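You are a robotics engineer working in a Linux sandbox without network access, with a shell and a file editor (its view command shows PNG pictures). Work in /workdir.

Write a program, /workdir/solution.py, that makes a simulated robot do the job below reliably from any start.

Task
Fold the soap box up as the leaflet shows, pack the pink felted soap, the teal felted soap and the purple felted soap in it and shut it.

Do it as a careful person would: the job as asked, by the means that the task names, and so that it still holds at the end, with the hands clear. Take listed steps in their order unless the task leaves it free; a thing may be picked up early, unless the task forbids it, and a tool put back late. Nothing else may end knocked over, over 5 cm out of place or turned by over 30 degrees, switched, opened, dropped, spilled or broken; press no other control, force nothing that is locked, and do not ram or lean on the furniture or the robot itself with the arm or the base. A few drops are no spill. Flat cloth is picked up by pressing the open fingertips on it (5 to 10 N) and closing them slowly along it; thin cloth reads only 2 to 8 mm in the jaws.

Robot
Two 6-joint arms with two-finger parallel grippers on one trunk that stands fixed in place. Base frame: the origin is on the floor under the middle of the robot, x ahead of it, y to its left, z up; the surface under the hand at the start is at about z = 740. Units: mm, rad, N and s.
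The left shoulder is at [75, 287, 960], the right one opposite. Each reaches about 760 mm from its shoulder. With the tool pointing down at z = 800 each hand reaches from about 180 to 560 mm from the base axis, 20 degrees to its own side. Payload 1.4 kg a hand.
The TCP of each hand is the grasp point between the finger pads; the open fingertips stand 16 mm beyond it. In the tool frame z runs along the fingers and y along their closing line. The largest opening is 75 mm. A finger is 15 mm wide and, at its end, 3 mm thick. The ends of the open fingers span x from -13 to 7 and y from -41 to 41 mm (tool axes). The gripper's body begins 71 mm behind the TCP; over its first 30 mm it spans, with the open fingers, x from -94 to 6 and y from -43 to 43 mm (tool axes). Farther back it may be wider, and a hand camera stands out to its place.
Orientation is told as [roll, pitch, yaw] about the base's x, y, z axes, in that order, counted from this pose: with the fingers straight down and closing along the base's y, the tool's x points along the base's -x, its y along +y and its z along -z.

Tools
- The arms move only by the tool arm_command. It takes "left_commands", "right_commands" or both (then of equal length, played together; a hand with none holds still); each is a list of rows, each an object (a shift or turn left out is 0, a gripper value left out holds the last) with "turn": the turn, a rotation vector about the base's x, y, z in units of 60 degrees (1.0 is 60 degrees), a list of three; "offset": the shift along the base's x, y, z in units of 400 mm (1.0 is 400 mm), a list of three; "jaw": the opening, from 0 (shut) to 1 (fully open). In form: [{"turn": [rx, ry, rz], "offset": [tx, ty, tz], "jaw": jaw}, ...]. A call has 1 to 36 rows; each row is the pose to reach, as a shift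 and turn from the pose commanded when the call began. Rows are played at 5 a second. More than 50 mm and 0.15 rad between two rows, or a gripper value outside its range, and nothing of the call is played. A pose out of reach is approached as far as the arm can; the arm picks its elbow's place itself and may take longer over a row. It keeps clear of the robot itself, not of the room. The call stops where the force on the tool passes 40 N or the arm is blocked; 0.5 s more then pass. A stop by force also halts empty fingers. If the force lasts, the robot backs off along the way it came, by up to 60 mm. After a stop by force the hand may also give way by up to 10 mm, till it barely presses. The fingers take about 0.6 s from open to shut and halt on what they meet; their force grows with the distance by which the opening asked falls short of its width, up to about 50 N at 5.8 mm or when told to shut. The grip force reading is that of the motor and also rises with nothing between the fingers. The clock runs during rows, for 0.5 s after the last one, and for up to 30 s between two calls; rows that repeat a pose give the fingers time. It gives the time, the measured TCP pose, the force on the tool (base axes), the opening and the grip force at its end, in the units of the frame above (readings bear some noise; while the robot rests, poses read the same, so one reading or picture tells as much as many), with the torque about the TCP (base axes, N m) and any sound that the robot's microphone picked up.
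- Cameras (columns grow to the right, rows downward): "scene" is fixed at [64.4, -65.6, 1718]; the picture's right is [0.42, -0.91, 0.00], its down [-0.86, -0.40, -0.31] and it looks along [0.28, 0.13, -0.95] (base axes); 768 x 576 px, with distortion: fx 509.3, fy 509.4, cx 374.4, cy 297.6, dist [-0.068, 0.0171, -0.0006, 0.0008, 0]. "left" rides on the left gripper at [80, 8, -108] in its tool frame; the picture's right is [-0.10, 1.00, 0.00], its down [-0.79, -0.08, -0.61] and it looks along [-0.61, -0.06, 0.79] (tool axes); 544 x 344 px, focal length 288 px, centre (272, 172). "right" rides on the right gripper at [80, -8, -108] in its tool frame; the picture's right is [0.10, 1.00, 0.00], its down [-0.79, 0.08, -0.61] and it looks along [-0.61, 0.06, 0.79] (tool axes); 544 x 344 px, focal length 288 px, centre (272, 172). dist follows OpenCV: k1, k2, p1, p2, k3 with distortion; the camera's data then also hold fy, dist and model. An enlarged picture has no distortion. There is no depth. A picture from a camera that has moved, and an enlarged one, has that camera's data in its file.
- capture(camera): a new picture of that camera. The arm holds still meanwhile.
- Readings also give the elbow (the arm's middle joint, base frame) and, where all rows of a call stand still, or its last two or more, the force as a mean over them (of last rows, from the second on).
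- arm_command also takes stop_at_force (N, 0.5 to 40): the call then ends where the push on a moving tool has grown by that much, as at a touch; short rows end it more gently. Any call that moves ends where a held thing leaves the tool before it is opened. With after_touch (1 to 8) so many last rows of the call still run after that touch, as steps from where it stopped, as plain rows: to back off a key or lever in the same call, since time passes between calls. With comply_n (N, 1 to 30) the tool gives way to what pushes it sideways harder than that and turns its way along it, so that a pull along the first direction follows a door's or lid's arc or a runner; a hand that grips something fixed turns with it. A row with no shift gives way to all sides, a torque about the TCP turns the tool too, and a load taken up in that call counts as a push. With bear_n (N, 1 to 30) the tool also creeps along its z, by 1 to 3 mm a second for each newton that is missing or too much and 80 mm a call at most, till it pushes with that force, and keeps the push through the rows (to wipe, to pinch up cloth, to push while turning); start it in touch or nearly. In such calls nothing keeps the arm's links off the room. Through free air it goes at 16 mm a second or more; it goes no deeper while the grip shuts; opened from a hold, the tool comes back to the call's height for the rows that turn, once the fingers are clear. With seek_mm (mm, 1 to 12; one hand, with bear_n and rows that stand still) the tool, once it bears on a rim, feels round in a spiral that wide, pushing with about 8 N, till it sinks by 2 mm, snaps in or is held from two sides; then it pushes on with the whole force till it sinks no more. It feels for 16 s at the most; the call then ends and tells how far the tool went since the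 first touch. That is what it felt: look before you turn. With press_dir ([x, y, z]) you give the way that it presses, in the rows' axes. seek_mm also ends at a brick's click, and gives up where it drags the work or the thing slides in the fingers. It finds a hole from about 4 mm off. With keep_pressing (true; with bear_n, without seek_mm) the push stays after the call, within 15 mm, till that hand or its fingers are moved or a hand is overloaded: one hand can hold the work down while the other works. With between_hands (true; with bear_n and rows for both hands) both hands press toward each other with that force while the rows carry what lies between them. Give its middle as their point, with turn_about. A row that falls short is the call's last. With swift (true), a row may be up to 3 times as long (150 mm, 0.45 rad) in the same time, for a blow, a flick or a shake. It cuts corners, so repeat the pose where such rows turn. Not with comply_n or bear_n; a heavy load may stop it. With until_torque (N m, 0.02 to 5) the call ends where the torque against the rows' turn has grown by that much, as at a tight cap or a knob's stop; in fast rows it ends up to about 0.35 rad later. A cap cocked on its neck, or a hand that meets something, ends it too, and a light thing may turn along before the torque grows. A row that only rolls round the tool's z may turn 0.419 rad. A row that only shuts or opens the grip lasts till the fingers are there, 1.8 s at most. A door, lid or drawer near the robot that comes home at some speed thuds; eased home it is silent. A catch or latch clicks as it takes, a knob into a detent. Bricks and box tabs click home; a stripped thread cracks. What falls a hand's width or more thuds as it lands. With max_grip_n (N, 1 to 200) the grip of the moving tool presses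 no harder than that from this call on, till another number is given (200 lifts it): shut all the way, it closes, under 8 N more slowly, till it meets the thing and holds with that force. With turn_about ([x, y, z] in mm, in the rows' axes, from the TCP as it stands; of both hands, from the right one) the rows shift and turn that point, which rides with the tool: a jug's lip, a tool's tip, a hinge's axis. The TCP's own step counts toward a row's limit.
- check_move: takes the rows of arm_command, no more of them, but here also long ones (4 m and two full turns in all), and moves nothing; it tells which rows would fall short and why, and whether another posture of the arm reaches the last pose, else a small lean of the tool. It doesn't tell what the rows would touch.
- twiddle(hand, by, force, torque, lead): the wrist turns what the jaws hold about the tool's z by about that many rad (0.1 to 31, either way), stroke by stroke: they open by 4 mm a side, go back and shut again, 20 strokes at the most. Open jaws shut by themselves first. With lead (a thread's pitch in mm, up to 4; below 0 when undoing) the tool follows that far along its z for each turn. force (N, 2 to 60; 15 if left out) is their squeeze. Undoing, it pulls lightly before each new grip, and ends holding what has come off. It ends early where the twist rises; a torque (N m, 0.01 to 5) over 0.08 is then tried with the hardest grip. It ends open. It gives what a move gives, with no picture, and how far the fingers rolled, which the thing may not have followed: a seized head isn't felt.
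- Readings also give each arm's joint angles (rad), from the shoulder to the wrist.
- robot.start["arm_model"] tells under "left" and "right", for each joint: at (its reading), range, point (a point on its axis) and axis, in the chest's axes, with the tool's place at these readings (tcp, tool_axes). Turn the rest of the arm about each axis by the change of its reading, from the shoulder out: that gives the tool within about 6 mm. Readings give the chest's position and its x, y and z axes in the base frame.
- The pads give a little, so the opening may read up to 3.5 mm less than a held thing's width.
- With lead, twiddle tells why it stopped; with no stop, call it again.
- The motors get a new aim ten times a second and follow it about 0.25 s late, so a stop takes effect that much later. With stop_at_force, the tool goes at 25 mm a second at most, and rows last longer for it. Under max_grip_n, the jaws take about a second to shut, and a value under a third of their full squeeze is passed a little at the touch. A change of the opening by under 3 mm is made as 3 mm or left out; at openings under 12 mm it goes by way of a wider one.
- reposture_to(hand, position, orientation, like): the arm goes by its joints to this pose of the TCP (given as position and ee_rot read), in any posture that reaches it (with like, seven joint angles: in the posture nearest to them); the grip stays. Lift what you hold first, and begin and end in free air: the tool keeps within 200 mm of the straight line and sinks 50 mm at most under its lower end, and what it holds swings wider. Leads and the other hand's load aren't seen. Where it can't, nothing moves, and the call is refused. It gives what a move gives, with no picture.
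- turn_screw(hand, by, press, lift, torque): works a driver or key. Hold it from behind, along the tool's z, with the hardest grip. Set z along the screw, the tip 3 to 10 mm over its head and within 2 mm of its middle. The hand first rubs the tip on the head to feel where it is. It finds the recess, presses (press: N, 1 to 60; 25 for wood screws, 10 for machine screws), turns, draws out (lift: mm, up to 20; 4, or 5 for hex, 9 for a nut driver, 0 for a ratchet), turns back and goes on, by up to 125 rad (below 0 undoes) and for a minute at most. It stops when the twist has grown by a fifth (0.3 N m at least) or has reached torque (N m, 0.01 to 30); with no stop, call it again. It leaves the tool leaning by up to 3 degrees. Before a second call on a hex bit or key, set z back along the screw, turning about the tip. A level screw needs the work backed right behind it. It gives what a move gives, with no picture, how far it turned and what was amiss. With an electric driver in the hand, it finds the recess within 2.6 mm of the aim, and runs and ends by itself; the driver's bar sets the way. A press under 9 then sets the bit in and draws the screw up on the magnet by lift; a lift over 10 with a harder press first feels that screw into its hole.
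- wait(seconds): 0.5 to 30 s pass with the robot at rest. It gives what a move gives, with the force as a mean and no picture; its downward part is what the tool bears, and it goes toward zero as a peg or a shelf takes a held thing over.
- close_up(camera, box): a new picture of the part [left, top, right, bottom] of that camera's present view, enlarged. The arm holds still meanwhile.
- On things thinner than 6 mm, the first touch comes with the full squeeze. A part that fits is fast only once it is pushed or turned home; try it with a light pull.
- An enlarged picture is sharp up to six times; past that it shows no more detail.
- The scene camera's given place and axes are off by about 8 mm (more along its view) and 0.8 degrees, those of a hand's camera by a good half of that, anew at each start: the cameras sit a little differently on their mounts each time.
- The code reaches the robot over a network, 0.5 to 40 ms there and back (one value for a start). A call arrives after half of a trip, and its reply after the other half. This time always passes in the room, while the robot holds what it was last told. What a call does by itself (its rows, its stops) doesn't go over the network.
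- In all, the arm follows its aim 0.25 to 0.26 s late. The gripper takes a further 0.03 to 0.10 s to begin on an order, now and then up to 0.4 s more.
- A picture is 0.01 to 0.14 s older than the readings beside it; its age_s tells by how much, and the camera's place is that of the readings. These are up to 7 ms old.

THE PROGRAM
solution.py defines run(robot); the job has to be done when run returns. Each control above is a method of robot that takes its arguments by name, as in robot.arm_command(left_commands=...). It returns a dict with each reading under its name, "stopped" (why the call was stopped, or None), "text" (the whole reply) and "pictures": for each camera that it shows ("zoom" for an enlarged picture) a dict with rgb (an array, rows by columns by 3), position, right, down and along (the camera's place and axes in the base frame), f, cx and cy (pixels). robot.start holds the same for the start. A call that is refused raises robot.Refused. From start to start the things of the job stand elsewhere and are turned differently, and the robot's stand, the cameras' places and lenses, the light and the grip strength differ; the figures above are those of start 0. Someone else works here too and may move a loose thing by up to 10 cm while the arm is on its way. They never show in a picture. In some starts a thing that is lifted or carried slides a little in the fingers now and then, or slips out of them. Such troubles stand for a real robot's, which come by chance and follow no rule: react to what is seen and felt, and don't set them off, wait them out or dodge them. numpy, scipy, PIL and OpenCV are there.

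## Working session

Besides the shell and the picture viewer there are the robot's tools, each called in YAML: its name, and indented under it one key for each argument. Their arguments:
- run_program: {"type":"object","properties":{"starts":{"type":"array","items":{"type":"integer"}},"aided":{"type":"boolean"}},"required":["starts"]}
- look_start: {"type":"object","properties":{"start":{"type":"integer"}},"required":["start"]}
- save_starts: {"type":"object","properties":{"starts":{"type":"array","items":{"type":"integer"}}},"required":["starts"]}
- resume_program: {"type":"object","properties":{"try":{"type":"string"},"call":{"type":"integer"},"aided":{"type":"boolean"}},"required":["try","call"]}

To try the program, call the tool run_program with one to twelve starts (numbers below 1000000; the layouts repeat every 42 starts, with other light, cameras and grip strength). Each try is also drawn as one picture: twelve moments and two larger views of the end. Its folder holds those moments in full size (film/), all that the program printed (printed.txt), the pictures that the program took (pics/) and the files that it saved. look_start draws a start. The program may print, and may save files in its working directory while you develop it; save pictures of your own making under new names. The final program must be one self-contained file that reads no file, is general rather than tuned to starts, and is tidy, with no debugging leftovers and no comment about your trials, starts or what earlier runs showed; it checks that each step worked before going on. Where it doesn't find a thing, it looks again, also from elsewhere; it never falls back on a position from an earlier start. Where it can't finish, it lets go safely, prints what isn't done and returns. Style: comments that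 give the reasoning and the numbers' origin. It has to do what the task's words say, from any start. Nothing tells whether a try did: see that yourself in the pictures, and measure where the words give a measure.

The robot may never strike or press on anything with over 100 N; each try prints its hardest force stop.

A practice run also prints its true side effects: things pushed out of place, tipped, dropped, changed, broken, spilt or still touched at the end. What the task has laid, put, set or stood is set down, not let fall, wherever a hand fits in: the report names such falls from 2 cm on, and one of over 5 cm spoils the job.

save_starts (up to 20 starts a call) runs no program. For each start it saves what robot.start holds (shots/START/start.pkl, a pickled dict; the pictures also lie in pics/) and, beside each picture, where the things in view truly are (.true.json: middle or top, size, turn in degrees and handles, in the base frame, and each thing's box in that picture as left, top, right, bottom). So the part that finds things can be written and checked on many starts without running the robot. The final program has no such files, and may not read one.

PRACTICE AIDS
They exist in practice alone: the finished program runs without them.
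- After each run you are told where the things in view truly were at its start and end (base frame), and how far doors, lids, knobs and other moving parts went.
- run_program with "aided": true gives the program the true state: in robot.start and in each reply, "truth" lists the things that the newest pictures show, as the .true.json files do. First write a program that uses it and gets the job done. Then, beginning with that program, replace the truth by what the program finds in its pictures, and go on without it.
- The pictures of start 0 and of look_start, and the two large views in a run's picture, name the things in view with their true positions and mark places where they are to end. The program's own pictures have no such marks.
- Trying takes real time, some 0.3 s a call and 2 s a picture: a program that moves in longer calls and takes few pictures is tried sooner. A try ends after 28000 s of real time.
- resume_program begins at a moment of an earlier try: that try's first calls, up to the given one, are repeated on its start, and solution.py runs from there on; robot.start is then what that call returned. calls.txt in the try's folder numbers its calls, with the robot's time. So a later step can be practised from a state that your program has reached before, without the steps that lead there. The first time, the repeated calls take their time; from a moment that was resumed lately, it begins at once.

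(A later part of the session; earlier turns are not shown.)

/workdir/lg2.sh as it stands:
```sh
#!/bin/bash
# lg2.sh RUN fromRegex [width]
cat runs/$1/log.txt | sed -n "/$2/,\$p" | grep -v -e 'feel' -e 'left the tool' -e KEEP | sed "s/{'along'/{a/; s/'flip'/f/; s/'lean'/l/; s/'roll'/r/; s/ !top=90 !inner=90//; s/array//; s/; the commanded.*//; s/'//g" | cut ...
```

run_program:
  starts: [451,433,438,453,454,455,456,457,458,459,460,461]
  aided: true

```text
start 451: the program ran to its end; ended at 1821 s after 998 calls; force stops 1, the hardest at 40 N; side effects: none; picture: runs/116_start451/film.png
truly, at the start (base frame, mm): soap box middle [363.0, 178.0, 741.0], turned -10.0 degrees; pink felted soap middle [452.0, -161.0, 755.0], turned -83.0 degrees; soap box inside top [364.0, 179.0, 743.0], turned -10.0 degrees; teal felted soap middle [537.0, -151.0, 755.0], turned -83.0 degrees; purple felted soap middle [621.0, -140.0, 755.0], turned -83.0 degrees; soap box front wall middle [344.0, 69.0, 741.0], turned to -0.0 degrees (shut 90.0, open 0.0); soap box left side middle [255.0, 197.0, 741.0], turned to 0.0 degrees (shut 90.0, open 0.0); soap box left front ear middle [236.0, 86.0, 741.0], turned to -0.0 degrees (shut 90.0, open 0.0); soap box wall top middle [340.0, 43.0, 741.0], turned to -0.0 degrees (shut 90.0, open 0.0); soap box inner wall middle [335.0, 16.0, 741.0], turned to 0.0 degrees (shut 90.0, open 0.0); soap box right side middle [472.0, 159.0, 741.0], turned to 0.0 degrees (shut 90.0, open 0.0); soap box right front ear middle [452.0, 48.0, 741.0], turned to -0.0 degrees (shut 90.0, open 0.0); soap box back wall middle [382.0, 286.0, 741.0], turned to -0.0 degrees (shut 90.0, open 0.0); soap box left back ear middle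 [274.0, 305.0, 741.0], turned to 0.0 degrees (shut 90.0, open 0.0); soap tray middle [537.0, -151.0, 746.0], turned -83.0 degrees; soap box right back ear middle [491.0, 267.0, 741.0], turned to 0.0 degrees (shut 90.0, open 0.0)
truly, at the end (base frame, mm): soap box middle [367.0, 132.0, 741.0], turned 1.0 degrees; soap box inside top [367.0, 134.0, 743.0], turned 1.0 degrees; soap box left back ear middle [306.0, 215.0, 765.0], turned to 89.8 degrees (shut 90.0, open 0.0); soap box back wall middle [366.0, 220.0, 765.0], turned to 88.6 degrees (shut 90.0, open 0.0); soap box right back ear middle [426.0, 217.0, 765.0], turned to 89.8 degrees (shut 90.0, open 0.0); soap box left lid wing middle [286.0, 135.0, 767.0], turned to 93.4 degrees (shut 90.0, open 0.0); soap box left side middle [281.0, 131.0, 765.0], turned to 89.5 degrees (shut 90.0, open 0.0); soap box lid middle [367.0, 139.0, 785.0], turned to 93.8 degrees (shut 90.0, open 0.0); napkin basket middle [570.0, -460.0, 765.0], turned -90.0 degrees
truly, parts that move: soap box front wall turns from 90 (shut) to 0 (open) degrees: -0 at the start, -0.1 to 91.3 on the way, 89.4 at the end; soap box left side turns from 90 (shut) to 0 (open) degrees: 0 at the start, 0 to 141.7 on the way, 89.5 at the end; soap box left front ear turns from 90 (shut) to 0 (open) degrees: -0 at the start, -15 to 144.7 on the way, 89.6 at the end; soap box wall top turns from 90 (shut) to 0 (open) degrees: -0 at the start, -0 to 92.9 on the way, 91.7 at the end; soap box inner wall turns from 90 (shut) to 0 (open) degrees: 0 at the start, -0.6 to 125.2 on the way, 87.4 at the end; soap box right side turns from 90 (shut) to 0 (open) degrees: 0 at the start, 0 to 142.2 on the way, 89.5 at the end; soap box right front ear turns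 from 90 (shut) to 0 (open) degrees: -0 at the start, -17.3 to 141.4 on the way, 89.6 at the end; soap box back wall turns from 90 (shut) to 0 (open) degrees: -0 at the start, -0.3 to 90.7 on the way, 88.6 at the end

start 433: the program ran to its end; ended at 2024 s after 1077 calls; force stops 0; side effects: none; picture: runs/116_start433/film.png
truly, at the start (base frame, mm): soap box middle [420.0, 207.0, 741.0], turned 7.0 degrees; pink felted soap middle [362.0, -72.0, 755.0], turned -97.0 degrees; soap box inside top [419.0, 209.0, 743.0], turned 7.0 degrees; teal felted soap middle [446.0, -82.0, 755.0], turned -97.0 degrees; purple felted soap middle [531.0, -92.0, 755.0], turned -97.0 degrees; soap box left side middle [310.0, 193.0, 741.0], turned to 0.0 degrees (shut 90.0, open 0.0); soap box left back ear middle [297.0, 302.0, 741.0], turned to 0.0 degrees (shut 90.0, open 0.0); soap box back wall middle [405.0, 316.0, 741.0], turned to -0.0 degrees (shut 90.0, open 0.0); soap box left front ear middle [325.0, 81.0, 741.0], turned to -0.0 degrees (shut 90.0, open 0.0); soap box front wall middle [434.0, 97.0, 741.0], turned to -0.0 degrees (shut 90.0, open 0.0); soap box left lid wing middle [292.0, 411.0, 741.0], turned to 0.0 degrees (shut 90.0, open 0.0); soap box wall top middle [437.0, 71.0, 741.0], turned to -0.0 degrees (shut 90.0, open 0.0); soap box lid middle [392.0, 420.0, 741.0], turned to 0.0 degrees (shut 90.0, open 0.0); soap box right side middle [529.0, 221.0, 741.0], turned to 0.0 degrees (shut 90.0, open 0.0); soap box right back ear middle [515.0, 330.0, 741.0], turned to 0.0 degrees (shut 90.0, open 0.0); soap box inner wall middle [440.0, 45.0, 741.0], turned to 0.0 degrees (shut 90.0, open 0.0)
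truly, at the end (base frame, mm): soap box middle [390.0, 201.0, 741.0], turned -7.0 degrees; soap box inside top [390.0, 203.0, 743.0], turned -7.0 degrees; teal felted soap middle [420.0, 171.0, 754.0], turned -95.0 degrees; purple felted soap middle [350.0, 173.0, 754.0], turned -96.0 degrees; soap box left back ear middle [340.0, 291.0, 765.0], turned to 89.5 degrees (shut 90.0, open 0.0); soap box back wall middle [401.0, 287.0, 765.0], turned to 88.5 degrees (shut 90.0, open 0.0); soap box left lid wing middle [311.0, 214.0, 767.0], turned to 95.1 degrees (shut 90.0, open 0.0); soap box left side middle [304.0, 211.0, 765.0], turned to 89.5 degrees (shut 90.0, open 0.0); soap box lid middle [391.0, 207.0, 785.0], turned to 93.7 degrees (shut 90.0, open 0.0); soap box right back ear middle [460.0, 277.0, 765.0], turned to 89.5 degrees (shut 90.0, open 0.0); soap box left front ear middle [323.0, 125.0, 765.0], turned to 89.6 degrees (shut 90.0, open 0.0)
truly, parts that move: soap box left side turns from 90 (shut) to 0 (open) degrees: 0 at the start, 0 to 141.1 on the way, 89.5 at the end; soap box left back ear turns from 90 (shut) to 0 (open) degrees: 0 at the start, -13.8 to 169.6 on the way, 89.5 at the end; soap box back wall turns from 90 (shut) to 0 (open) degrees: -0 at the start, -1.3 to 90.6 on the way, 88.5 at the end; soap box left front ear turns from 90 (shut) to 0 (open) degrees: -0 at the start, -13.8 to 141.7 on the way, 89.6 at the end; soap box front wall turns from 90 (shut) to 0 (open) degrees: -0 at the start, -0.1 to 91.4 on the way, 89.4 at the end; soap box left lid wing turns from 90 (shut) to 0 (open) degrees: 0 at the start, 0 to 160.4 on the way, 95.1 at the end; soap box wall top turns from 90 (shut) to 0 (open) degrees: -0 at the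 start, -0.3 to 90.5 on the way, 88.7 at the end; soap box lid turns from 90 (shut) to 0 (open) degrees: 0 at the start, -2.4 to 93.7 on the way, 93.7 at the end

start 438: the program ran to its end; ended at 2282 s after 1231 calls; force stops 0; side effects: none; picture: runs/116_start438/film.png
truly, at the start (base frame, mm): soap box middle [376.0, 223.0, 741.0], turned 6.0 degrees; pink felted soap middle [392.0, -99.0, 755.0], turned -94.0 degrees; soap box inside top [376.0, 225.0, 743.0], turned 6.0 degrees; teal felted soap middle [477.0, -104.0, 755.0], turned -94.0 degrees; purple felted soap middle [562.0, -109.0, 755.0], turned -94.0 degrees; soap box front wall middle [387.0, 113.0, 741.0], turned to -0.0 degrees (shut 90.0, open 0.0); soap box left side middle [266.0, 212.0, 741.0], turned to 0.0 degrees (shut 90.0, open 0.0); soap box wall top middle [390.0, 87.0, 741.0], turned to -0.0 degrees (shut 90.0, open 0.0); soap box left front ear middle [278.0, 100.0, 741.0], turned to -0.0 degrees (shut 90.0, open 0.0); soap box inner wall middle [393.0, 60.0, 741.0], turned to 0.0 degrees (shut 90.0, open 0.0); soap box right side middle [486.0, 234.0, 741.0], turned to 0.0 degrees (shut 90.0, open 0.0); soap box right front ear middle [497.0, 122.0, 741.0], turned to -0.0 degrees (shut 90.0, open 0.0); soap box back wall middle [365.0, 333.0, 741.0], turned to -0.0 degrees (shut 90.0, open 0.0); leaflet middle [601.0, 267.0, 888.0], turned -90.0 degrees; soap box left back ear middle [255.0, 321.0, 741.0], turned to 0.0 degrees (shut 90.0, open 0.0); soap box right back ear middle [474.0, 343.0, 741.0], turned to 0.0 degrees (shut 90.0, open 0.0)
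truly, at the end (base frame, mm): soap box middle [346.0, 119.0, 741.0], turned 4.0 degrees; napkin basket middle [520.0, -410.0, 765.0], turned -90.0 degrees; soap box left back ear middle [280.0, 196.0, 765.0], turned to 93.2 degrees (shut 90.0, open 0.0)
truly, parts that move: soap box front wall turns from 90 (shut) to 0 (open) degrees: -0 at the start, -0.1 to 92.4 on the way, 89.4 at the end; soap box left side turns from 90 (shut) to 0 (open) degrees: 0 at the start, 0 to 139.8 on the way, 89.5 at the end; soap box wall top turns from 90 (shut) to 0 (open) degrees: -0 at the start, -0 to 92.6 on the way, 91.7 at the end; soap box left front ear turns from 90 (shut) to 0 (open) degrees: -0 at the start, -11.2 to 140.5 on the way, 89.6 at the end; soap box inner wall turns from 90 (shut) to 0 (open) degrees: 0 at the start, -0.3 to 122.9 on the way, 87.4 at the end; soap box right side turns from 90 (shut) to 0 (open) degrees: 0 at the start, 0 to 140.9 on the way, 89.5 at the end; soap box right front ear turns from 90 (shut) to 0 (open) degrees: -0 at the start, -13.5 to 138.1 on the way, 89.6 at the end; soap box back wall turns from 90 (shut) to 0 (open) degrees: -0 at the start, -0.7 to 90.7 on the way, 90.4 at the end

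start 453: the program ran to its end; ended at 2588 s after 1221 calls; force stops 0; side effects: none; picture: runs/116_start453/film.png
truly, at the start (base frame, mm): soap box middle [429.0, 10.0, 741.0], turned -19.0 degrees; pink felted soap middle [515.0, -318.0, 755.0], turned -89.0 degrees; soap box inside top [429.0, 11.0, 743.0], turned -19.0 degrees; teal felted soap middle [600.0, -316.0, 755.0], turned -89.0 degrees; purple felted soap middle [685.0, -314.0, 755.0], turned -89.0 degrees; soap box left side middle [325.0, 46.0, 741.0], turned to 0.0 degrees (shut 90.0, open 0.0); soap box left front ear middle [288.0, -61.0, 741.0], turned to -0.0 degrees (shut 90.0, open 0.0); soap box left back ear middle [361.0, 149.0, 741.0], turned to 0.0 degrees (shut 90.0, open 0.0); soap box front wall middle [393.0, -94.0, 741.0], turned to -0.0 degrees (shut 90.0, open 0.0); soap box wall top middle [384.0, -120.0, 741.0], turned to -0.0 degrees (shut 90.0, open 0.0); soap box inner wall middle [376.0, -145.0, 741.0], turned to 0.0 degrees (shut 90.0, open 0.0); soap box back wall middle [465.0, 114.0, 741.0], turned to -0.0 degrees (shut 90.0, open 0.0); soap box left lid wing middle [405.0, 249.0, 741.0], turned to 0.0 degrees (shut 90.0, open 0.0); soap box right side middle [533.0, -26.0, 741.0], turned to 0.0 degrees (shut 90.0, open 0.0); soap box right front ear middle [496.0, -132.0, 741.0], turned to -0.0 degrees (shut 90.0, open 0.0); soap box lid middle [499.0, 213.0, 741.0], turned to 0.0 degrees (shut 90.0, open 0.0)
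truly, at the end (base frame, mm): soap box middle [408.0, 133.0, 741.0], turned -9.0 degrees; pink felted soap middle [418.0, 175.0, 754.0], turned 171.0 degrees; soap box inside top [408.0, 135.0, 743.0], turned -9.0 degrees; purple felted soap middle [362.0, 101.0, 754.0], turned -97.0 degrees; soap box left back ear middle [361.0, 225.0, 765.0], turned to 89.3 degrees (shut 90.0, open 0.0); soap box back wall middle [422.0, 220.0, 765.0], turned to 86.8 degrees (shut 90.0, open 0.0); soap box left lid wing middle [329.0, 149.0, 779.0], turned to 96.0 degrees (shut 90.0, open 0.0); soap box left side middle [322.0, 147.0, 765.0], turned to 89.2 degrees (shut 90.0, open 0.0); soap box lid middle [409.0, 141.0, 797.0], turned to 87.4 degrees (shut 90.0, open 0.0)
truly, parts that move: soap box left side turns from 90 (shut) to 0 (open) degrees: 0 at the start, 0 to 139 on the way, 89.2 at the end; soap box left front ear turns from 90 (shut) to 0 (open) degrees: -0 at the start, -9.5 to 142.7 on the way, 89.6 at the end; soap box left back ear turns from 90 (shut) to 0 (open) degrees: 0 at the start, -9.5 to 169.2 on the way, 89.3 at the end; soap box front wall turns from 90 (shut) to 0 (open) degrees: -0 at the start, -0.1 to 91.4 on the way, 89.4 at the end; soap box wall top turns from 90 (shut) to 0 (open) degrees: -0 at the start, -3.3 to 91.7 on the way, 89.9 at the end; soap box inner wall turns from 90 (shut) to 0 (open) degrees: 0 at the start, -0.4 to 126.8 on the way, 89.2 at the end; soap box back wall turns from 90 (shut) to 0 (open) degrees: -0 at the start, -1.5 to 90.7 on the way, 86.8 at the end; soap box left lid wing turns from 90 (shut) to 0 (open) degrees: 0 at the start, 0 to 162.1 on the way, 96 at the end

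start 454: the program ran to its end; ended at 2256 s after 1186 calls; force stops 1, the hardest at 40 N; side effects: none; picture: runs/116_start454/film.png
truly, at the start (base frame, mm): soap box middle [384.0, 141.0, 741.0], turned 9.0 degrees; pink felted soap middle [308.0, -156.0, 755.0], turned -165.0 degrees; teal felted soap middle [330.0, -239.0, 755.0], turned -165.0 degrees; purple felted soap middle [352.0, -321.0, 755.0], turned -165.0 degrees; soap tray middle [330.0, -239.0, 746.0], turned -165.0 degrees; soap box left front ear middle [293.0, 14.0, 741.0], turned to -0.0 degrees (shut 90.0, open 0.0); soap box left side middle [276.0, 125.0, 741.0], turned to 0.0 degrees (shut 90.0, open 0.0); soap box front wall middle [401.0, 32.0, 741.0], turned to -0.0 degrees (shut 90.0, open 0.0); soap box wall top middle [405.0, 6.0, 741.0], turned to -0.0 degrees (shut 90.0, open 0.0); soap box inner wall middle [409.0, -20.0, 741.0], turned to 0.0 degrees (shut 90.0, open 0.0); soap box left back ear middle [259.0, 233.0, 741.0], turned to 0.0 degrees (shut 90.0, open 0.0); soap box back wall middle [368.0, 250.0, 741.0], turned to -0.0 degrees (shut 90.0, open 0.0); soap box right front ear middle [510.0, 47.0, 741.0], turned to -0.0 degrees (shut 90.0, open 0.0); soap box right side middle [493.0, 158.0, 741.0], turned to 0.0 degrees (shut 90.0, open 0.0); soap box left lid wing middle [253.0, 342.0, 741.0], turned to 0.0 degrees (shut 90.0, open 0.0); soap box right back ear middle [477.0, 266.0, 741.0], turned to 0.0 degrees (shut 90.0, open 0.0)
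truly, at the end (base frame, mm): soap box middle [381.0, 114.0, 741.0], turned 5.0 degrees; soap box inside top [381.0, 115.0, 743.0], turned 5.0 degrees; teal felted soap middle [373.0, 154.0, 754.0], turned -173.0 degrees; soap box left back ear middle [314.0, 191.0, 765.0], turned to 91.1 degrees (shut 90.0, open 0.0); soap tray middle [330.0, -238.0, 746.0], turned -165.0 degrees; soap box back wall middle [374.0, 201.0, 765.0], turned to 87.6 degrees (shut 90.0, open 0.0); soap box right back ear middle [434.0, 201.0, 765.0], turned to 91.1 degrees (shut 90.0, open 0.0); soap box left lid wing middle [301.0, 112.0, 767.0], turned to 98.1 degrees (shut 90.0, open 0.0); soap box left side middle [294.0, 107.0, 765.0], turned to 89.7 degrees (shut 90.0, open 0.0); soap box lid middle [380.0, 121.0, 785.0], turned to 94.7 degrees (shut 90.0, open 0.0)
truly, parts that move: soap box left front ear turns from 90 (shut) to 0 (open) degrees: -0 at the start, -12.3 to 143.4 on the way, 89.6 at the end; soap box left side turns from 90 (shut) to 0 (open) degrees: 0 at the start, 0 to 140.4 on the way, 89.7 at the end; soap box front wall turns from 90 (shut) to 0 (open) degrees: -0 at the start, -0.1 to 92.2 on the way, 89.4 at the end; soap box wall top turns from 90 (shut) to 0 (open) degrees: -0 at the start, -0.1 to 91.7 on the way, 89.6 at the end; soap box inner wall turns from 90 (shut) to 0 (open) degrees: 0 at the start, 0 to 124.3 on the way, 89.5 at the end; soap box left back ear turns from 90 (shut) to 0 (open) degrees: 0 at the start, -12.3 to 165.4 on the way, 91.1 at the end; soap box back wall turns from 90 (shut) to 0 (open) degrees: -0 at the start, -0.2 to 90.7 on the way, 87.6 at the end; soap box right front ear turns from 90 (shut) to 0 (open) degrees: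 -0 at the start, -12.6 to 138.4 on the way, 89.6 at the end

start 455: the program ran to its end; ended at 1899 s after 1030 calls; force stops 0; side effects: none; picture: runs/116_start455/film.png
truly, at the start (base frame, mm): soap box middle [421.0, 87.0, 741.0], turned 14.0 degrees; pink felted soap middle [425.0, -246.0, 755.0], turned 60.0 degrees; soap box inside top [420.0, 88.0, 743.0], turned 14.0 degrees; teal felted soap middle [351.0, -204.0, 755.0], turned 60.0 degrees; purple felted soap middle [278.0, -162.0, 755.0], turned 60.0 degrees; soap tray middle [351.0, -204.0, 746.0], turned 60.0 degrees; soap box left side middle [314.0, 61.0, 741.0], turned to 0.0 degrees (shut 90.0, open 0.0); soap box left back ear middle [288.0, 167.0, 741.0], turned to 0.0 degrees (shut 90.0, open 0.0); soap box left front ear middle [341.0, -49.0, 741.0], turned to -0.0 degrees (shut 90.0, open 0.0); soap box back wall middle [395.0, 194.0, 741.0], turned to -0.0 degrees (shut 90.0, open 0.0); soap box front wall middle [447.0, -20.0, 741.0], turned to -0.0 degrees (shut 90.0, open 0.0); soap box inner wall middle [460.0, -72.0, 741.0], turned to 0.0 degrees (shut 90.0, open 0.0); soap box wall top middle [453.0, -46.0, 741.0], turned to -0.0 degrees (shut 90.0, open 0.0); soap box left lid wing middle [272.0, 275.0, 741.0], turned to 0.0 degrees (shut 90.0, open 0.0); soap box right side middle [528.0, 113.0, 741.0], turned to 0.0 degrees (shut 90.0, open 0.0); soap box lid middle [370.0, 296.0, 741.0], turned to 0.0 degrees (shut 90.0, open 0.0)
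truly, at the end (base frame, mm): soap box middle [383.0, 149.0, 741.0], turned -6.0 degrees; soap box inside top [383.0, 150.0, 743.0], turned -6.0 degrees; purple felted soap middle [384.0, 192.0, 754.0], turned 172.0 degrees; soap box left back ear middle [331.0, 238.0, 765.0], turned to 89.5 degrees (shut 90.0, open 0.0); soap box back wall middle [392.0, 235.0, 765.0], turned to 88.4 degrees (shut 90.0, open 0.0); soap tray middle [351.0, -204.0, 746.0], turned 60.0 degrees; soap box left lid wing middle [303.0, 161.0, 767.0], turned to 93.6 degrees (shut 90.0, open 0.0); soap box left side middle [296.0, 158.0, 765.0], turned to 89.5 degrees (shut 90.0, open 0.0); soap box right back ear middle [451.0, 225.0, 765.0], turned to 89.5 degrees (shut 90.0, open 0.0); soap box lid middle [383.0, 155.0, 785.0], turned to 93.9 degrees (shut 90.0, open 0.0); napkin basket middle [570.0, -510.0, 765.0], turned -90.0 degrees
truly, parts that move: soap box left side turns from 90 (shut) to 0 (open) degrees: 0 at the start, 0 to 139.9 on the way, 89.5 at the end; soap box left back ear turns from 90 (shut) to 0 (open) degrees: 0 at the start, -11.3 to 163 on the way, 89.5 at the end; soap box left front ear turns from 90 (shut) to 0 (open) degrees: -0 at the start, -11.3 to 140.7 on the way, 89.6 at the end; soap box back wall turns from 90 (shut) to 0 (open) degrees: -0 at the start, -1 to 90.7 on the way, 88.4 at the end; soap box front wall turns from 90 (shut) to 0 (open) degrees: -0 at the start, -0.1 to 91.7 on the way, 89.4 at the end; soap box inner wall turns from 90 (shut) to 0 (open) degrees: 0 at the start, -0.2 to 124.9 on the way, 86.8 at the end; soap box wall top turns from 90 (shut) to 0 (open) degrees: -0 at the start, -0 to 93.9 on the way, 92.3 at the end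; soap box left lid wing turns from 90 (shut) to 0 (open) degrees: 0 at the start, 0 to 157.4 on the way, 93.6 at the end

start 456: the program ran to its end; ended at 2321 s after 1269 calls; force stops 2, the hardest at 40 N; side effects: none; picture: runs/116_start456/film.png
truly, at the start (base frame, mm): soap box middle [423.0, 169.0, 741.0], turned 26.0 degrees; pink felted soap middle [416.0, -116.0, 755.0], turned 172.0 degrees; soap box inside top [423.0, 170.0, 743.0], turned 26.0 degrees; teal felted soap middle [405.0, -201.0, 755.0], turned 172.0 degrees; purple felted soap middle [394.0, -285.0, 755.0], turned 172.0 degrees; soap box left side middle [324.0, 121.0, 741.0], turned to 0.0 degrees (shut 90.0, open 0.0); soap box left front ear middle [373.0, 20.0, 741.0], turned to -0.0 degrees (shut 90.0, open 0.0); soap box left back ear middle [277.0, 220.0, 741.0], turned to 0.0 degrees (shut 90.0, open 0.0); soap tray middle [405.0, -201.0, 746.0], turned 172.0 degrees; soap box front wall middle [471.0, 69.0, 741.0], turned to -0.0 degrees (shut 90.0, open 0.0); soap box back wall middle [376.0, 268.0, 741.0], turned to -0.0 degrees (shut 90.0, open 0.0); soap box wall top middle [483.0, 45.0, 741.0], turned to -0.0 degrees (shut 90.0, open 0.0); soap box left lid wing middle [238.0, 322.0, 741.0], turned to 0.0 degrees (shut 90.0, open 0.0); soap box inner wall middle [494.0, 21.0, 741.0], turned to -0.0 degrees (shut 90.0, open 0.0); soap box lid middle [330.0, 363.0, 741.0], turned to -0.0 degrees (shut 90.0, open 0.0); soap box right side middle [523.0, 216.0, 741.0], turned to -0.0 degrees (shut 90.0, open 0.0)
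truly, at the end (base frame, mm): soap box middle [379.0, 132.0, 741.0], turned 2.0 degrees; soap box inside top [378.0, 134.0, 743.0], turned 2.0 degrees; soap tray middle [405.0, -201.0, 746.0], turned 172.0 degrees; soap box left back ear middle [315.0, 213.0, 765.0], turned to 89.8 degrees (shut 90.0, open 0.0)
truly, parts that move: soap box left side turns from 90 (shut) to 0 (open) degrees: 0 at the start, 0 to 139.6 on the way, 89.4 at the end; soap box left front ear turns from 90 (shut) to 0 (open) degrees: -0 at the start, -10.7 to 147 on the way, 89.6 at the end; soap box left back ear turns from 90 (shut) to 0 (open) degrees: 0 at the start, -10.7 to 164.3 on the way, 89.8 at the end; soap box front wall turns from 90 (shut) to 0 (open) degrees: -0 at the start, -0.1 to 91.7 on the way, 89.4 at the end; soap box back wall turns from 90 (shut) to 0 (open) degrees: -0 at the start, -0.3 to 90.7 on the way, 88.1 at the end; soap box wall top turns from 90 (shut) to 0 (open) degrees: -0 at the start, -0 to 91.3 on the way, 89.7 at the end; soap box left lid wing turns from 90 (shut) to 0 (open) degrees: 0 at the start, 0 to 153.6 on the way, 91.2 at the end; soap box inner wall turns from 90 (shut) to 0 (open) degrees: -0 at the start, -0.2 to 121.9 on the way, 89.4 at the end

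start 457: the program ran to its end; ended at 2553 s after 1472 calls; force stops 1, the hardest at 40 N; side effects: soap tray was pushed out of place; picture: runs/116_start457/film.png
truly, at the start (base frame, mm): soap box middle [422.0, 200.0, 741.0], turned 9.0 degrees; pink felted soap middle [514.0, -90.0, 755.0], turned 82.0 degrees; soap box inside top [421.0, 202.0, 743.0], turned 9.0 degrees; teal felted soap middle [430.0, -78.0, 755.0], turned 82.0 degrees; purple felted soap middle [346.0, -66.0, 755.0], turned 82.0 degrees; soap box left front ear middle [330.0, 73.0, 741.0], turned to -0.0 degrees (shut 90.0, open 0.0); soap box left side middle [313.0, 184.0, 741.0], turned to 0.0 degrees (shut 90.0, open 0.0); soap box front wall middle [438.0, 91.0, 741.0], turned to -0.0 degrees (shut 90.0, open 0.0); soap box wall top middle [443.0, 65.0, 741.0], turned to -0.0 degrees (shut 90.0, open 0.0); soap box inner wall middle [447.0, 39.0, 741.0], turned to 0.0 degrees (shut 90.0, open 0.0); soap box left back ear middle [296.0, 292.0, 741.0], turned to 0.0 degrees (shut 90.0, open 0.0); soap box back wall middle [405.0, 309.0, 741.0], turned to -0.0 degrees (shut 90.0, open 0.0); soap tray middle [430.0, -78.0, 746.0], turned 82.0 degrees; soap box right front ear middle [547.0, 106.0, 741.0], turned to -0.0 degrees (shut 90.0, open 0.0); soap box right side middle [531.0, 217.0, 741.0], turned to 0.0 degrees (shut 90.0, open 0.0); leaflet middle [650.0, 205.0, 888.0], turned -91.0 degrees
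truly, at the end (base frame, mm): soap box middle [388.0, 145.0, 741.0], turned -7.0 degrees; soap box inside top [388.0, 147.0, 743.0], turned -7.0 degrees; teal felted soap middle [419.0, 113.0, 754.0], turned 83.0 degrees; purple felted soap middle [391.0, 191.0, 754.0], turned 170.0 degrees; soap box left back ear middle [338.0, 236.0, 765.0], turned to 89.7 degrees (shut 90.0, open 0.0); soap box back wall middle [399.0, 231.0, 765.0], turned to 89.7 degrees (shut 90.0, open 0.0); soap box left lid wing middle [306.0, 159.0, 767.0], turned to 88.3 degrees (shut 90.0, open 0.0); soap box left side middle [302.0, 156.0, 765.0], turned to 89.4 degrees (shut 90.0, open 0.0); soap box right back ear middle [458.0, 221.0, 765.0], turned to 89.6 degrees (shut 90.0, open 0.0); soap box lid middle [388.0, 151.0, 785.0], turned to 92.7 degrees (shut 90.0, open 0.0)
truly, parts that move: soap box left front ear turns from 90 (shut) to 0 (open) degrees: -0 at the start, -11.2 to 145.2 on the way, 89.6 at the end; soap box left side turns from 90 (shut) to 0 (open) degrees: 0 at the start, 0 to 139.9 on the way, 89.4 at the end; soap box front wall turns from 90 (shut) to 0 (open) degrees: -0 at the start, -0.1 to 92.2 on the way, 89.4 at the end; soap box wall top turns from 90 (shut) to 0 (open) degrees: -0 at the start, -4.7 to 93.5 on the way, 91.8 at the end; soap box inner wall turns from 90 (shut) to 0 (open) degrees: 0 at the start, -0.3 to 132 on the way, 87.4 at the end; soap box left back ear turns from 90 (shut) to 0 (open) degrees: 0 at the start, -11.2 to 162.8 on the way, 89.7 at the end; soap box back wall turns from 90 (shut) to 0 (open) degrees: -0 at the start, -0.8 to 90.7 on the way, 89.7 at the end; soap box right front ear turns from 90 (shut) to 0 (open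) degrees: -0 at the start, -12.2 to 133.3 on the way, 82 at the end

start 458: the program ran to its end; ended at 3091 s after 1416 calls; force stops 1, the hardest at 40 N; side effects: none; picture: runs/116_start458/film.png
truly, at the start (base frame, mm): soap box middle [407.0, 160.0, 741.0], turned 40.0 degrees; pink felted soap middle [302.0, -121.0, 755.0], turned -100.0 degrees; soap box inside top [406.0, 161.0, 743.0], turned 40.0 degrees; teal felted soap middle [385.0, -136.0, 755.0], turned -100.0 degrees; purple felted soap middle [469.0, -151.0, 755.0], turned -100.0 degrees; soap box left side middle [322.0, 90.0, 741.0], turned to 0.0 degrees (shut 90.0, open 0.0); soap box left back ear middle [252.0, 174.0, 741.0], turned to 0.0 degrees (shut 90.0, open 0.0); soap box left front ear middle [393.0, 3.0, 741.0], turned to -0.0 degrees (shut 90.0, open 0.0); soap box back wall middle [337.0, 245.0, 741.0], turned to -0.0 degrees (shut 90.0, open 0.0); soap tray middle [385.0, -136.0, 746.0], turned -100.0 degrees; soap box front wall middle [477.0, 75.0, 741.0], turned to -0.0 degrees (shut 90.0, open 0.0); soap box wall top middle [494.0, 54.0, 741.0], turned to -0.0 degrees (shut 90.0, open 0.0); soap box inner wall middle [511.0, 33.0, 741.0], turned to 0.0 degrees (shut 90.0, open 0.0); soap box left lid wing middle [191.0, 264.0, 741.0], turned to 0.0 degrees (shut 90.0, open 0.0); soap box right side middle [492.0, 230.0, 741.0], turned to 0.0 degrees (shut 90.0, open 0.0); soap box lid middle [270.0, 326.0, 741.0], turned to -0.0 degrees (shut 90.0, open 0.0)
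truly, at the end (base frame, mm): soap box middle [389.0, 129.0, 741.0], turned -4.0 degrees; pink felted soap middle [302.0, -121.0, 755.0], turned -100.0 degrees; soap box inside top [389.0, 130.0, 743.0], turned -4.0 degrees; teal felted soap middle [385.0, -136.0, 755.0], turned -100.0 degrees; purple felted soap middle [469.0, -151.0, 755.0], turned -100.0 degrees; soap box left lid wing middle [325.0, 349.0, 776.0], turned to 96.8 degrees (shut 90.0, open 0.0); soap box lid flap middle [411.0, 427.0, 787.0], turned to 70.1 degrees (shut 90.0, open 0.0); soap box lid middle [405.0, 342.0, 758.0], turned to -1.1 degrees (shut 90.0, open 0.0); soap box left back ear middle [334.0, 213.0, 765.0], turned to 97.7 degrees (shut 90.0, open 0.0); soap box right lid wing middle [486.0, 337.0, 776.0], turned to 93.3 degrees (shut 90.0, open 0.0); soap box back wall middle [397.0, 238.0, 745.0], turned to 8.1 degrees (shut 90.0, open 0.0); soap box left side middle [302.0, 135.0, 765.0], turned to 89.2 degrees (shut 90.0, open 0.0); napkin basket middle [570.0, -460.0, 765.0], turned -90.0 degrees; soap box right back ear middle [455.0, 204.0, 765.0], turned to 97.1 degrees (shut 90.0, open 0.0)
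truly, parts that move: soap box left side turns from 90 (shut) to 0 (open) degrees: 0 at the start, 0 to 139.7 on the way, 89.2 at the end; soap box left back ear turns from 90 (shut) to 0 (open) degrees: 0 at the start, -10.8 to 167.5 on the way, 97.7 at the end; soap box left front ear turns from 90 (shut) to 0 (open) degrees: -0 at the start, -10.8 to 146.2 on the way, 89.6 at the end; soap box back wall turns from 90 (shut) to 0 (open) degrees: -0 at the start, -1.8 to 88.6 on the way, 8.1 at the end; soap box front wall turns from 90 (shut) to 0 (open) degrees: -0 at the start, -0.1 to 91.3 on the way, 89.4 at the end; soap box wall top turns from 90 (shut) to 0 (open) degrees: -0 at the start, -1.6 to 92.3 on the way, 90.9 at the end; soap box inner wall turns from 90 (shut) to 0 (open) degrees: 0 at the start, -1.1 to 126.2 on the way, 88.3 at the end; soap box left lid wing turns from 90 (shut) to 0 (open) degrees: 0 at the start, 0 to 162.1 on the way, 96.8 at the end

start 459: the program ran to its end; ended at 1951 s after 984 calls; force stops 0; side effects: none; picture: runs/116_start459/film.png
truly, at the start (base frame, mm): soap box middle [448.0, 188.0, 741.0], turned 7.0 degrees; pink felted soap middle [385.0, -114.0, 755.0], turned -99.0 degrees; soap box inside top [448.0, 189.0, 743.0], turned 7.0 degrees; teal felted soap middle [469.0, -126.0, 755.0], turned -99.0 degrees; purple felted soap middle [553.0, -139.0, 755.0], turned -99.0 degrees; soap tray middle [469.0, -126.0, 746.0], turned -99.0 degrees; soap box left side middle [339.0, 174.0, 741.0], turned to 0.0 degrees (shut 90.0, open 0.0); soap box left front ear middle [353.0, 63.0, 741.0], turned to -0.0 degrees (shut 90.0, open 0.0); soap box left back ear middle [326.0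, 283.0, 741.0], turned to 0.0 degrees (shut 90.0, open 0.0); soap box front wall middle [461.0, 78.0, 741.0], turned to -0.0 degrees (shut 90.0, open 0.0); soap box wall top middle [465.0, 52.0, 741.0], turned to -0.0 degrees (shut 90.0, open 0.0); soap box inner wall middle [468.0, 25.0, 741.0], turned to 0.0 degrees (shut 90.0, open 0.0); soap box back wall middle [435.0, 297.0, 741.0], turned to -0.0 degrees (shut 90.0, open 0.0); soap box left lid wing middle [323.0, 392.0, 741.0], turned to 0.0 degrees (shut 90.0, open 0.0); soap box right side middle [558.0, 201.0, 741.0], turned to 0.0 degrees (shut 90.0, open 0.0); soap box right front ear middle [571.0, 89.0, 741.0], turned to -0.0 degrees (shut 90.0, open 0.0)
truly, at the end (base frame, mm): soap box middle [392.0, 188.0, 741.0], turned -10.0 degrees; pink felted soap middle [391.0, 232.0, 754.0], turned -8.0 degrees; soap box inside top [392.0, 190.0, 743.0], turned -10.0 degrees; teal felted soap middle [422.0, 157.0, 754.0], turned -101.0 degrees; purple felted soap middle [351.0, 166.0, 754.0], turned -101.0 degrees
truly, parts that move: soap box left side turns from 90 (shut) to 0 (open) degrees: 0 at the start, 0 to 144.8 on the way, 89.4 at the end; soap box left front ear turns from 90 (shut) to 0 (open) degrees: -0 at the start, -24.5 to 141 on the way, 89.6 at the end; soap box left back ear turns from 90 (shut) to 0 (open) degrees: 0 at the start, -24.5 to 166.3 on the way, 89.5 at the end; soap box front wall turns from 90 (shut) to 0 (open) degrees: -0 at the start, -0.1 to 90.8 on the way, 89.4 at the end; soap box wall top turns from 90 (shut) to 0 (open) degrees: -0 at the start, -0 to 90.5 on the way, 88.8 at the end; soap box inner wall turns from 90 (shut) to 0 (open) degrees: 0 at the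 start, -0.2 to 127.1 on the way, 90.3 at the end; soap box back wall turns from 90 (shut) to 0 (open) degrees: -0 at the start, -0.2 to 90.8 on the way, 89.5 at the end; soap box left lid wing turns from 90 (shut) to 0 (open) degrees: 0 at the start, 0 to 160.2 on the way, 94.8 at the end

start 460: the program ran to its end; ended at 2241 s after 1267 calls; force stops 1, the hardest at 40 N; side effects: none; picture: runs/116_start460/film.png
truly, at the start (base frame, mm): soap box middle [418.0, 165.0, 741.0], turned 11.0 degrees; pink felted soap middle [532.0, -182.0, 755.0], turned 97.0 degrees; soap box inside top [418.0, 167.0, 743.0], turned 11.0 degrees; teal felted soap middle [448.0, -192.0, 755.0], turned 97.0 degrees; purple felted soap middle [364.0, -202.0, 755.0], turned 97.0 degrees; soap box left side middle [310.0, 144.0, 741.0], turned to 0.0 degrees (shut 90.0, open 0.0); soap box left front ear middle [332.0, 33.0, 741.0], turned to -0.0 degrees (shut 90.0, open 0.0); soap tray middle [448.0, -192.0, 746.0], turned 97.0 degrees; soap box front wall middle [439.0, 57.0, 741.0], turned to -0.0 degrees (shut 90.0, open 0.0); soap box wall top middle [444.0, 30.0, 741.0], turned to -0.0 degrees (shut 90.0, open 0.0); soap box left back ear middle [289.0, 251.0, 741.0], turned to 0.0 degrees (shut 90.0, open 0.0); soap box inner wall middle [449.0, 4.0, 741.0], turned to 0.0 degrees (shut 90.0, open 0.0); soap box back wall middle [397.0, 273.0, 741.0], turned to -0.0 degrees (shut 90.0, open 0.0); soap box right side middle [526.0, 186.0, 741.0], turned to 0.0 degrees (shut 90.0, open 0.0); soap box right front ear middle [547.0, 76.0, 741.0], turned to -0.0 degrees (shut 90.0, open 0.0); soap box left lid wing middle [277.0, 360.0, 741.0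], turned to 0.0 degrees (shut 90.0, open 0.0)
truly, at the end (base frame, mm): soap box middle [397.0, 104.0, 741.0], turned -3.0 degrees; soap box inside top [397.0, 105.0, 743.0], turned -3.0 degrees; teal felted soap middle [429.0, 70.0, 754.0], turned 87.0 degrees; purple felted soap middle [396.0, 143.0, 754.0], turned -1.0 degrees
truly, parts that move: soap box left side turns from 90 (shut) to 0 (open) degrees: 0 at the start, 0 to 139.7 on the way, 89.6 at the end; soap box left front ear turns from 90 (shut) to 0 (open) degrees: -0 at the start, -10.9 to 147.1 on the way, 89.6 at the end; soap box front wall turns from 90 (shut) to 0 (open) degrees: -0 at the start, -0.1 to 91 on the way, 89.4 at the end; soap box wall top turns from 90 (shut) to 0 (open) degrees: -0 at the start, -2.1 to 92.7 on the way, 90.9 at the end; soap box left back ear turns from 90 (shut) to 0 (open) degrees: 0 at the start, -10.8 to 164.2 on the way, 90 at the end; soap box inner wall turns from 90 (shut) to 0 (open) degrees: 0 at the start, -0.1 to 124.3 on the way, 88.3 at the end; soap box back wall turns from 90 (shut) to 0 (open) degrees: -0 at the start, -1.4 to 90.7 on the way, 87.9 at the end; soap box right side turns from 90 (shut) to 0 (open) degrees: 0 at the start, 0 to 137.7 on the way, 89.6 at the end

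start 461: the program ran to its end; ended at 2187 s after 1175 calls; force stops 0; side effects: none; picture: runs/116_start461/film.png
truly, at the start (base frame, mm): soap box middle [467.0, 166.0, 741.0], turned 2.0 degrees; pink felted soap middle [458.0, -163.0, 755.0], turned -85.0 degrees; soap box inside top [467.0, 167.0, 743.0], turned 2.0 degrees; teal felted soap middle [542.0, -155.0, 755.0], turned -85.0 degrees; purple felted soap middle [627.0, -147.0, 755.0], turned -85.0 degrees; soap box left front ear middle [361.0, 50.0, 741.0], turned to -0.0 degrees (shut 90.0, open 0.0); soap box left side middle [357.0, 162.0, 741.0], turned to 0.0 degrees (shut 90.0, open 0.0); soap box front wall middle [471.0, 55.0, 741.0], turned to -0.0 degrees (shut 90.0, open 0.0); soap box wall top middle [472.0, 29.0, 741.0], turned to -0.0 degrees (shut 90.0, open 0.0); soap box inner wall middle [472.0, 2.0, 741.0], turned to 0.0 degrees (shut 90.0, open 0.0); soap box left back ear middle [354.0, 272.0, 741.0], turned to 0.0 degrees (shut 90.0, open 0.0); soap box back wall middle [464.0, 276.0, 741.0], turned to -0.0 degrees (shut 90.0, open 0.0); soap box right front ear middle [581.0, 57.0, 741.0], turned to -0.0 degrees (shut 90.0, open 0.0); soap box right side middle [577.0, 169.0, 741.0], turned to 0.0 degrees (shut 90.0, open 0.0); soap box left lid wing middle [360.0, 381.0, 741.0], turned to 0.0 degrees (shut 90.0, open 0.0); soap box right back ear middle [574.0, 279.0, 741.0], turned to 0.0 degrees (shut 90.0, open 0.0)
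truly, at the end (base frame, mm): soap box middle [397.0, 122.0, 741.0], turned -2.0 degrees; soap box inside top [397.0, 123.0, 743.0], turned -2.0 degrees; soap box left back ear middle [339.0, 206.0, 765.0], turned to 91.1 degrees (shut 90.0, open 0.0); soap box back wall middle [399.0, 209.0, 765.0], turned to 88.8 degrees (shut 90.0, open 0.0); soap box left lid wing middle [315.0, 128.0, 767.0], turned to 90.6 degrees (shut 90.0, open 0.0); soap box left side middle [310.0, 124.0, 765.0], turned to 89.5 degrees (shut 90.0, open 0.0); soap box right back ear middle [459.0, 202.0, 765.0], turned to 90.8 degrees (shut 90.0, open 0.0)
truly, parts that move: soap box left front ear turns from 90 (shut) to 0 (open) degrees: -0 at the start, -12.2 to 141.7 on the way, 89.6 at the end; soap box left side turns from 90 (shut) to 0 (open) degrees: 0 at the start, 0 to 140.3 on the way, 89.5 at the end; soap box front wall turns from 90 (shut) to 0 (open) degrees: -0 at the start, -0.1 to 92.3 on the way, 89.4 at the end; soap box wall top turns from 90 (shut) to 0 (open) degrees: -0 at the start, -0 to 92.5 on the way, 90.8 at the end; soap box inner wall turns from 90 (shut) to 0 (open) degrees: 0 at the start, -0.1 to 124.4 on the way, 88.3 at the end; soap box left back ear turns from 90 (shut) to 0 (open) degrees: 0 at the start, -12.2 to 167.2 on the way, 91.1 at the end; soap box back wall turns from 90 (shut) to 0 (open) degrees: -0 at the start, -1.3 to 90.8 on the way, 88.8 at the end; soap box right front ear turns from 90 (shut) to 0 (open) degrees: -0 at the start, -9 to 139.4 on the way, 89.6 at the end
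```

```bash
cd /workdir; echo == 453; ./lg2.sh 116_start453 "STEP 10" 150 | grep -v -e "soap" -e spots | head -60; echo == 458; ./lg2.sh 116_start458 "STEP 10" 170 | head -60
```

```text
== 453
STEP 10 the flap
plan the lid 14.7 left [{a: 0, f: 1, l: 0, r: 35}, [55, 6.875, 43.875]] {tilt: 30, away: -90, spin: 150}
794   seen 407 137 -9   0.89 | (408 139 -9) 
814 lid up (408 139 -9) lid=6 flap=71
821   seen 406 138 -9 back=7 lid=2 flap=73  0.89 | (408 139 -9) back=9 lid=-1 flap=73
831   seen 408 139 -9   0.83 | (408 139 -9) 
854   seen 405 137 -9   0.81 | (408 139 -9) 
876   seen 407 139 -9   0.82 | (408 139 -9) 
913   seen 406 139 -9   0.83 | (408 139 -9) 
STEP 12 shutting the lid
print 13.2 [-29.8 -46.5]
plan the lid 20.2 left {a: 0, f: 1, l: 0, r: 35}
plan the flap 31.4 right {a: 0, f: -1, l: 15, r: 35}
934   seen 408 140 -9 lid=69  0.85 | (408 138 -9) back=91 lid=68
945 stop [53.7 94.1] [-21.2  93.8] (408 138 -9) 
948 in 10 [79.4 91.6] [30.6 85.7] (409 147 -9) NBE=90 back=85 lid=74 flap=104 FBE=90
950 down [72.5 67.6] [25.7 52.9] (409 148 -9) lid=84
952 lower [71.6 66.1] [24.9 49.9] (409 148 -9) 
955 home [71.  61.5] [-3.9 58.4] (409 146 -9) back=87 lid=88 flap=90
961 in 24 [118.3  96.3] [69.5 85.9] (409 146 -9) 
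963 down [111.3  83.7] [65.4 64.3] (409 146 -9) 
966 in 35 [138.1  97.4] [89.6 85.8] (409 146 -9) 
968 down [130.9  82.4] [85.4 62.1] (409 146 -9) 
MISHAP 968 the flap does not go in
978   seen 404 131 -9 back=87 lid=86 flap=67 !NBE=102 !FBE=98 0.79 | (407 133 -9) 
print 48.0 [ 11.  -49.9]
plan the lid 55.6 left {a: 0, f: 1, l: 0, r: 35}
plan the flap 44.2 right {a: 0, f: -1, l: 15, r: 35}
983 home [57.2 62.6] [-17.7  61.1] (407 133 -9) 
print 48.0 [ 10.9 -48.9]
plan the lid 55.6 left {a: 0, f: 1, l: 0, r: 35}
plan the flap 44.2 right {a: 0, f: -1, l: 15, r: 35}
991 home [57.6 62.3] [-17.2  60.4] (407 133 -9) 
print 47.9 [ 10.9 -48.9]
plan the lid 55.6 left {a: 0, f: 1, l: 0, r: 35}
plan the flap 44.2 right {a: 0, f: -1, l: 15, r: 35}
999 home [57.2 61.6] [-17.7  60.2] (407 133 -9) 
print 47.9 [ 10.9 -48.9]
plan the lid 55.6 left {a: 0, f: 1, l: 0, r: 35}
plan the flap 44.2 right {a: 0, f: -1, l: 15, r: 35}
1007 home [58.2 61.5] [-16.7  59.8] (407 133 -9) 
print 47.9 [ 11.  -49.9]
MISHAP 1011 the lid does not stay shut
1013   seen 401 131 -9  !NBE=102 !FBE=98 0.82 | (407 133 -9) 
print 48.0 [ 11.  -49.9]
plan the lid 55.6 left {a: 0, f: 1, l: 0, r: 35}
plan the flap 44.2 right {a: 0, f: -1, l: 15, r: 35}
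1018 home [55.9 61.9] [-19.   60.5] (407 133 -9) 
print 47.9 [ 10.9 -48.9]
plan the lid 55.6 left {a: 0, f: 1, l: 0, r: 35}
plan the flap 44.2 right {a: 0, f: -1, l: 15, r: 35}
1026 home [56.9 61.9] [-18.   60.5] (407 133 -9) 
print 47.9 [ 11.  -49.9]
plan the lid 55.6 left {a: 0, f: 1, l: 0, r: 35}
plan the flap 44.2 right {a: 0, f: -1, l: 15, r: 35}
1034 home [57.2 61.3] [-17.7  59.5] (407 133 -9) 
print 47.9 [ 10.9 -48.9]
plan the lid 55.6 left {a: 0, f: 1, l: 0, r: 35}
plan the flap 44.2 right {a: 0, f: -1, l: 15, r: 35}
1042 home [57.4 61.8] [-17.5  60.1] (407 133 -9) 
== 458
STEP 10 the flap
plan the lid 8.4 left [{a: 0, f: 1, l: 0, r: 35}, [55, 6.875, 43.875]] {tilt: 30, away: -90, spin: 150}
888   seen 370 124 5   0.89 | (371 126 4) 
909 lid up (370 126 4) lid=6 flap=72
916   seen 370 125 5 back=9 lid=-1 flap=71  0.88 | (370 126 4) lid=-1
STEP 11 packing the soaps
  spots (81, ([ 303., -120.]), 755) (62, array([ 384., -135.]), 755) (70, array([ 469., -148.]), 755)
plan the pink soap 14.9 left {f: -1, l: 0, rolls: (0, 0), turned: 180}
  soap pink 78.9 [ 304. -127.] 80.0 expected [ 303. -120.] 80.0 [([302.0, -121.0, 755.0], -100.0)]
  spots (81, ([ 303., -120.]), 755) (62, array([ 384., -136.]), 755) (70, array([ 469., -148.]), 755)
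plan the pink soap 14.9 left {f: -1, l: 0, rolls: (0, 0), turned: 180}
  soap pink 78.8 [ 304. -127.] 80.0 expected [ 303. -120.] 80.0 [([302.0, -121.0, 755.0], -100.0)]
  spots (81, ([ 303., -120.]), 755) (62, array([ 384., -135.]), 755) (70, array([ 469., -148.]), 755)
plan the pink soap 14.9 left {f: -1, l: 0, rolls: (0, 0), turned: 180}
  soap pink 78.3 [ 304. -127.] 80.0 expected [ 303. -120.] 80.0 [([302.0, -121.0, 755.0], -100.0)]
  spots (81, ([ 303., -120.]), 755) (62, array([ 385., -136.]), 755) (70, array([ 469., -148.]), 755)
plan the pink soap 14.9 left {f: -1, l: 0, rolls: (0, 0), turned: 180}
  soap pink 78.4 [ 303. -128.] 80.0 expected [ 303. -120.] 80.0 [([302.0, -121.0, 755.0], -100.0)]
  spots (81, ([ 303., -120.]), 755) (62, array([ 384., -136.]), 755) (70, array([ 469., -148.]), 755)
plan the pink soap 14.9 left {f: -1, l: 0, rolls: (0, 0), turned: 180}
  soap pink 79.6 [ 304. -127.] 80.0 expected [ 303. -120.] 80.0 [([302.0, -121.0, 755.0], -100.0)]
  spots (81, ([ 303., -120.]), 755) (62, array([ 384., -136.]), 755) (70, array([ 469., -148.]), 755)
plan the pink soap 14.9 left {f: -1, l: 0, rolls: (0, 0), turned: 180}
  soap pink 78.4 [ 304. -128.] 80.0 expected [ 303. -120.] 80.0 [([302.0, -121.0, 755.0], -100.0)]
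  spots (81, ([ 303., -120.]), 755) (62, array([ 384., -136.]), 755) (70, array([ 469., -148.]), 755)
plan the pink soap 14.9 left {f: -1, l: 0, rolls: (0, 0), turned: 180}
  soap pink 80.5 [ 304. -125.] 82.5 expected [ 303. -120.] 80.0 [([302.0, -121.0, 755.0], -100.0)]
  spots (81, ([ 303., -120.]), 755) (62, array([ 384., -135.]), 755) (70, array([ 469., -148.]), 755)
plan the pink soap 14.9 left {f: -1, l: 0, rolls: (0, 0), turned: 180}
  soap pink 78.7 [ 304. -128.] 80.0 expected [ 303. -120.] 80.0 [([302.0, -121.0, 755.0], -100.0)]
  spots (81, ([ 303., -120.]), 755) (62, array([ 384., -136.]), 755) (70, array([ 469., -148.]), 755)
plan the pink soap 14.9 left {f: -1, l: 0, rolls: (0, 0), turned: 180}
  soap pink 79.0 [ 304. -128.] 80.0 expected [ 303. -120.] 80.0 [([302.0, -121.0, 755.0], -100.0)]
  spots (81, ([ 303., -120.]), 755) (62, array([ 384., -135.]), 755) (70, array([ 469., -148.]), 755)
plan the pink soap 14.9 left {f: -1, l: 0, rolls: (0, 0), turned: 180}
  soap pink 79.3 [ 303. -128.] 80.0 expected [ 303. -120.] 80.0 [([302.0, -121.0, 755.0], -100.0)]
  spots (81, ([ 303., -120.]), 755) (62, array([ 384., -136.]), 755) (70, array([ 469., -148.]), 755)
plan the pink soap 14.9 left {f: -1, l: 0, rolls: (0, 0), turned: 180}
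  soap pink 78.9 [ 304. -127.] 80.0 expected [ 303. -120.] 80.0 [([302.0, -121.0, 755.0], -100.0)]
  spots (81, ([ 303., -120.]), 755) (62, array([ 384., -136.]), 755) (70, array([ 469., -148.]), 755)
plan the pink soap 14.9 left {f: -1, l: 0, rolls: (0, 0), turned: 180}
  soap pink 79.6 [ 303. -127.] 80.0 expected [ 303. -120.] 80.0 [([302.0, -121.0, 755.0], -100.0)]
  spots (81, ([ 303., -120.]), 755) (62, array([ 385., -136.]), 755) (70, array([ 469., -148.]), 755)
plan the pink soap 14.9 left {f: -1, l: 0, rolls: (0, 0), turned: 180}
  soap pink 79.0 [ 303. -127.] 80.0 expected [ 303. -120.] 80.0 [([302.0, -121.0, 755.0], -100.0)]
  spots (81, ([ 303., -120.]), 755) (62, array([ 384., -136.]), 755) (70, array([ 469., -148.]), 755)
plan the pink soap 14.9 left {f: -1, l: 0, rolls: (0, 0), turned: 180}
  soap pink 80.0 [ 304. -127.] 82.5 expected [ 303. -120.] 80.0 [([302.0, -121.0, 755.0], -100.0)]
MISHAP 971 the soaps will not go in
976   seen 369 125 5   0.88 | (370 126 4) 
  spots (81, ([ 303., -120.]), 755) (62, array([ 385., -136.]), 755) (70, array([ 469., -148.]), 755)
plan the pink soap 14.9 left {f: -1, l: 0, rolls: (0, 0), turned: 180}
  soap pink 78.6 [ 303. -127.] 80.0 expected [ 303. -120.] 80.0 [([302.0, -121.0, 755.0], -100.0)]
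  spots (81, ([ 303., -120.]), 755) (62, array([ 385., -136.]), 755) (70, array([ 469., -148.]), 755)
plan the pink soap 14.9 left {f: -1, l: 0, rolls: (0, 0), turned: 180}
  soap pink 78.6 [ 304. -127.] 80.0 expected [ 303. -120.] 80.0 [([302.0, -121.0, 755.0], -100.0)]
  spots (81, ([ 303., -120.]), 755) (62, array([ 384., -136.]), 755) (70, array([ 469., -148.]), 755)
plan the pink soap 14.9 left {f: -1, l: 0, rolls: (0, 0), turned: 180}
  soap pink 79.7 [ 304. -126.] 80.0 expected [ 303. -120.] 80.0 [([302.0, -121.0, 755.0], -100.0)]
  spots (81, ([ 303., -120.]), 755) (61, array([ 384., -136.]), 755) (70, array([ 469., -148.]), 755)
```

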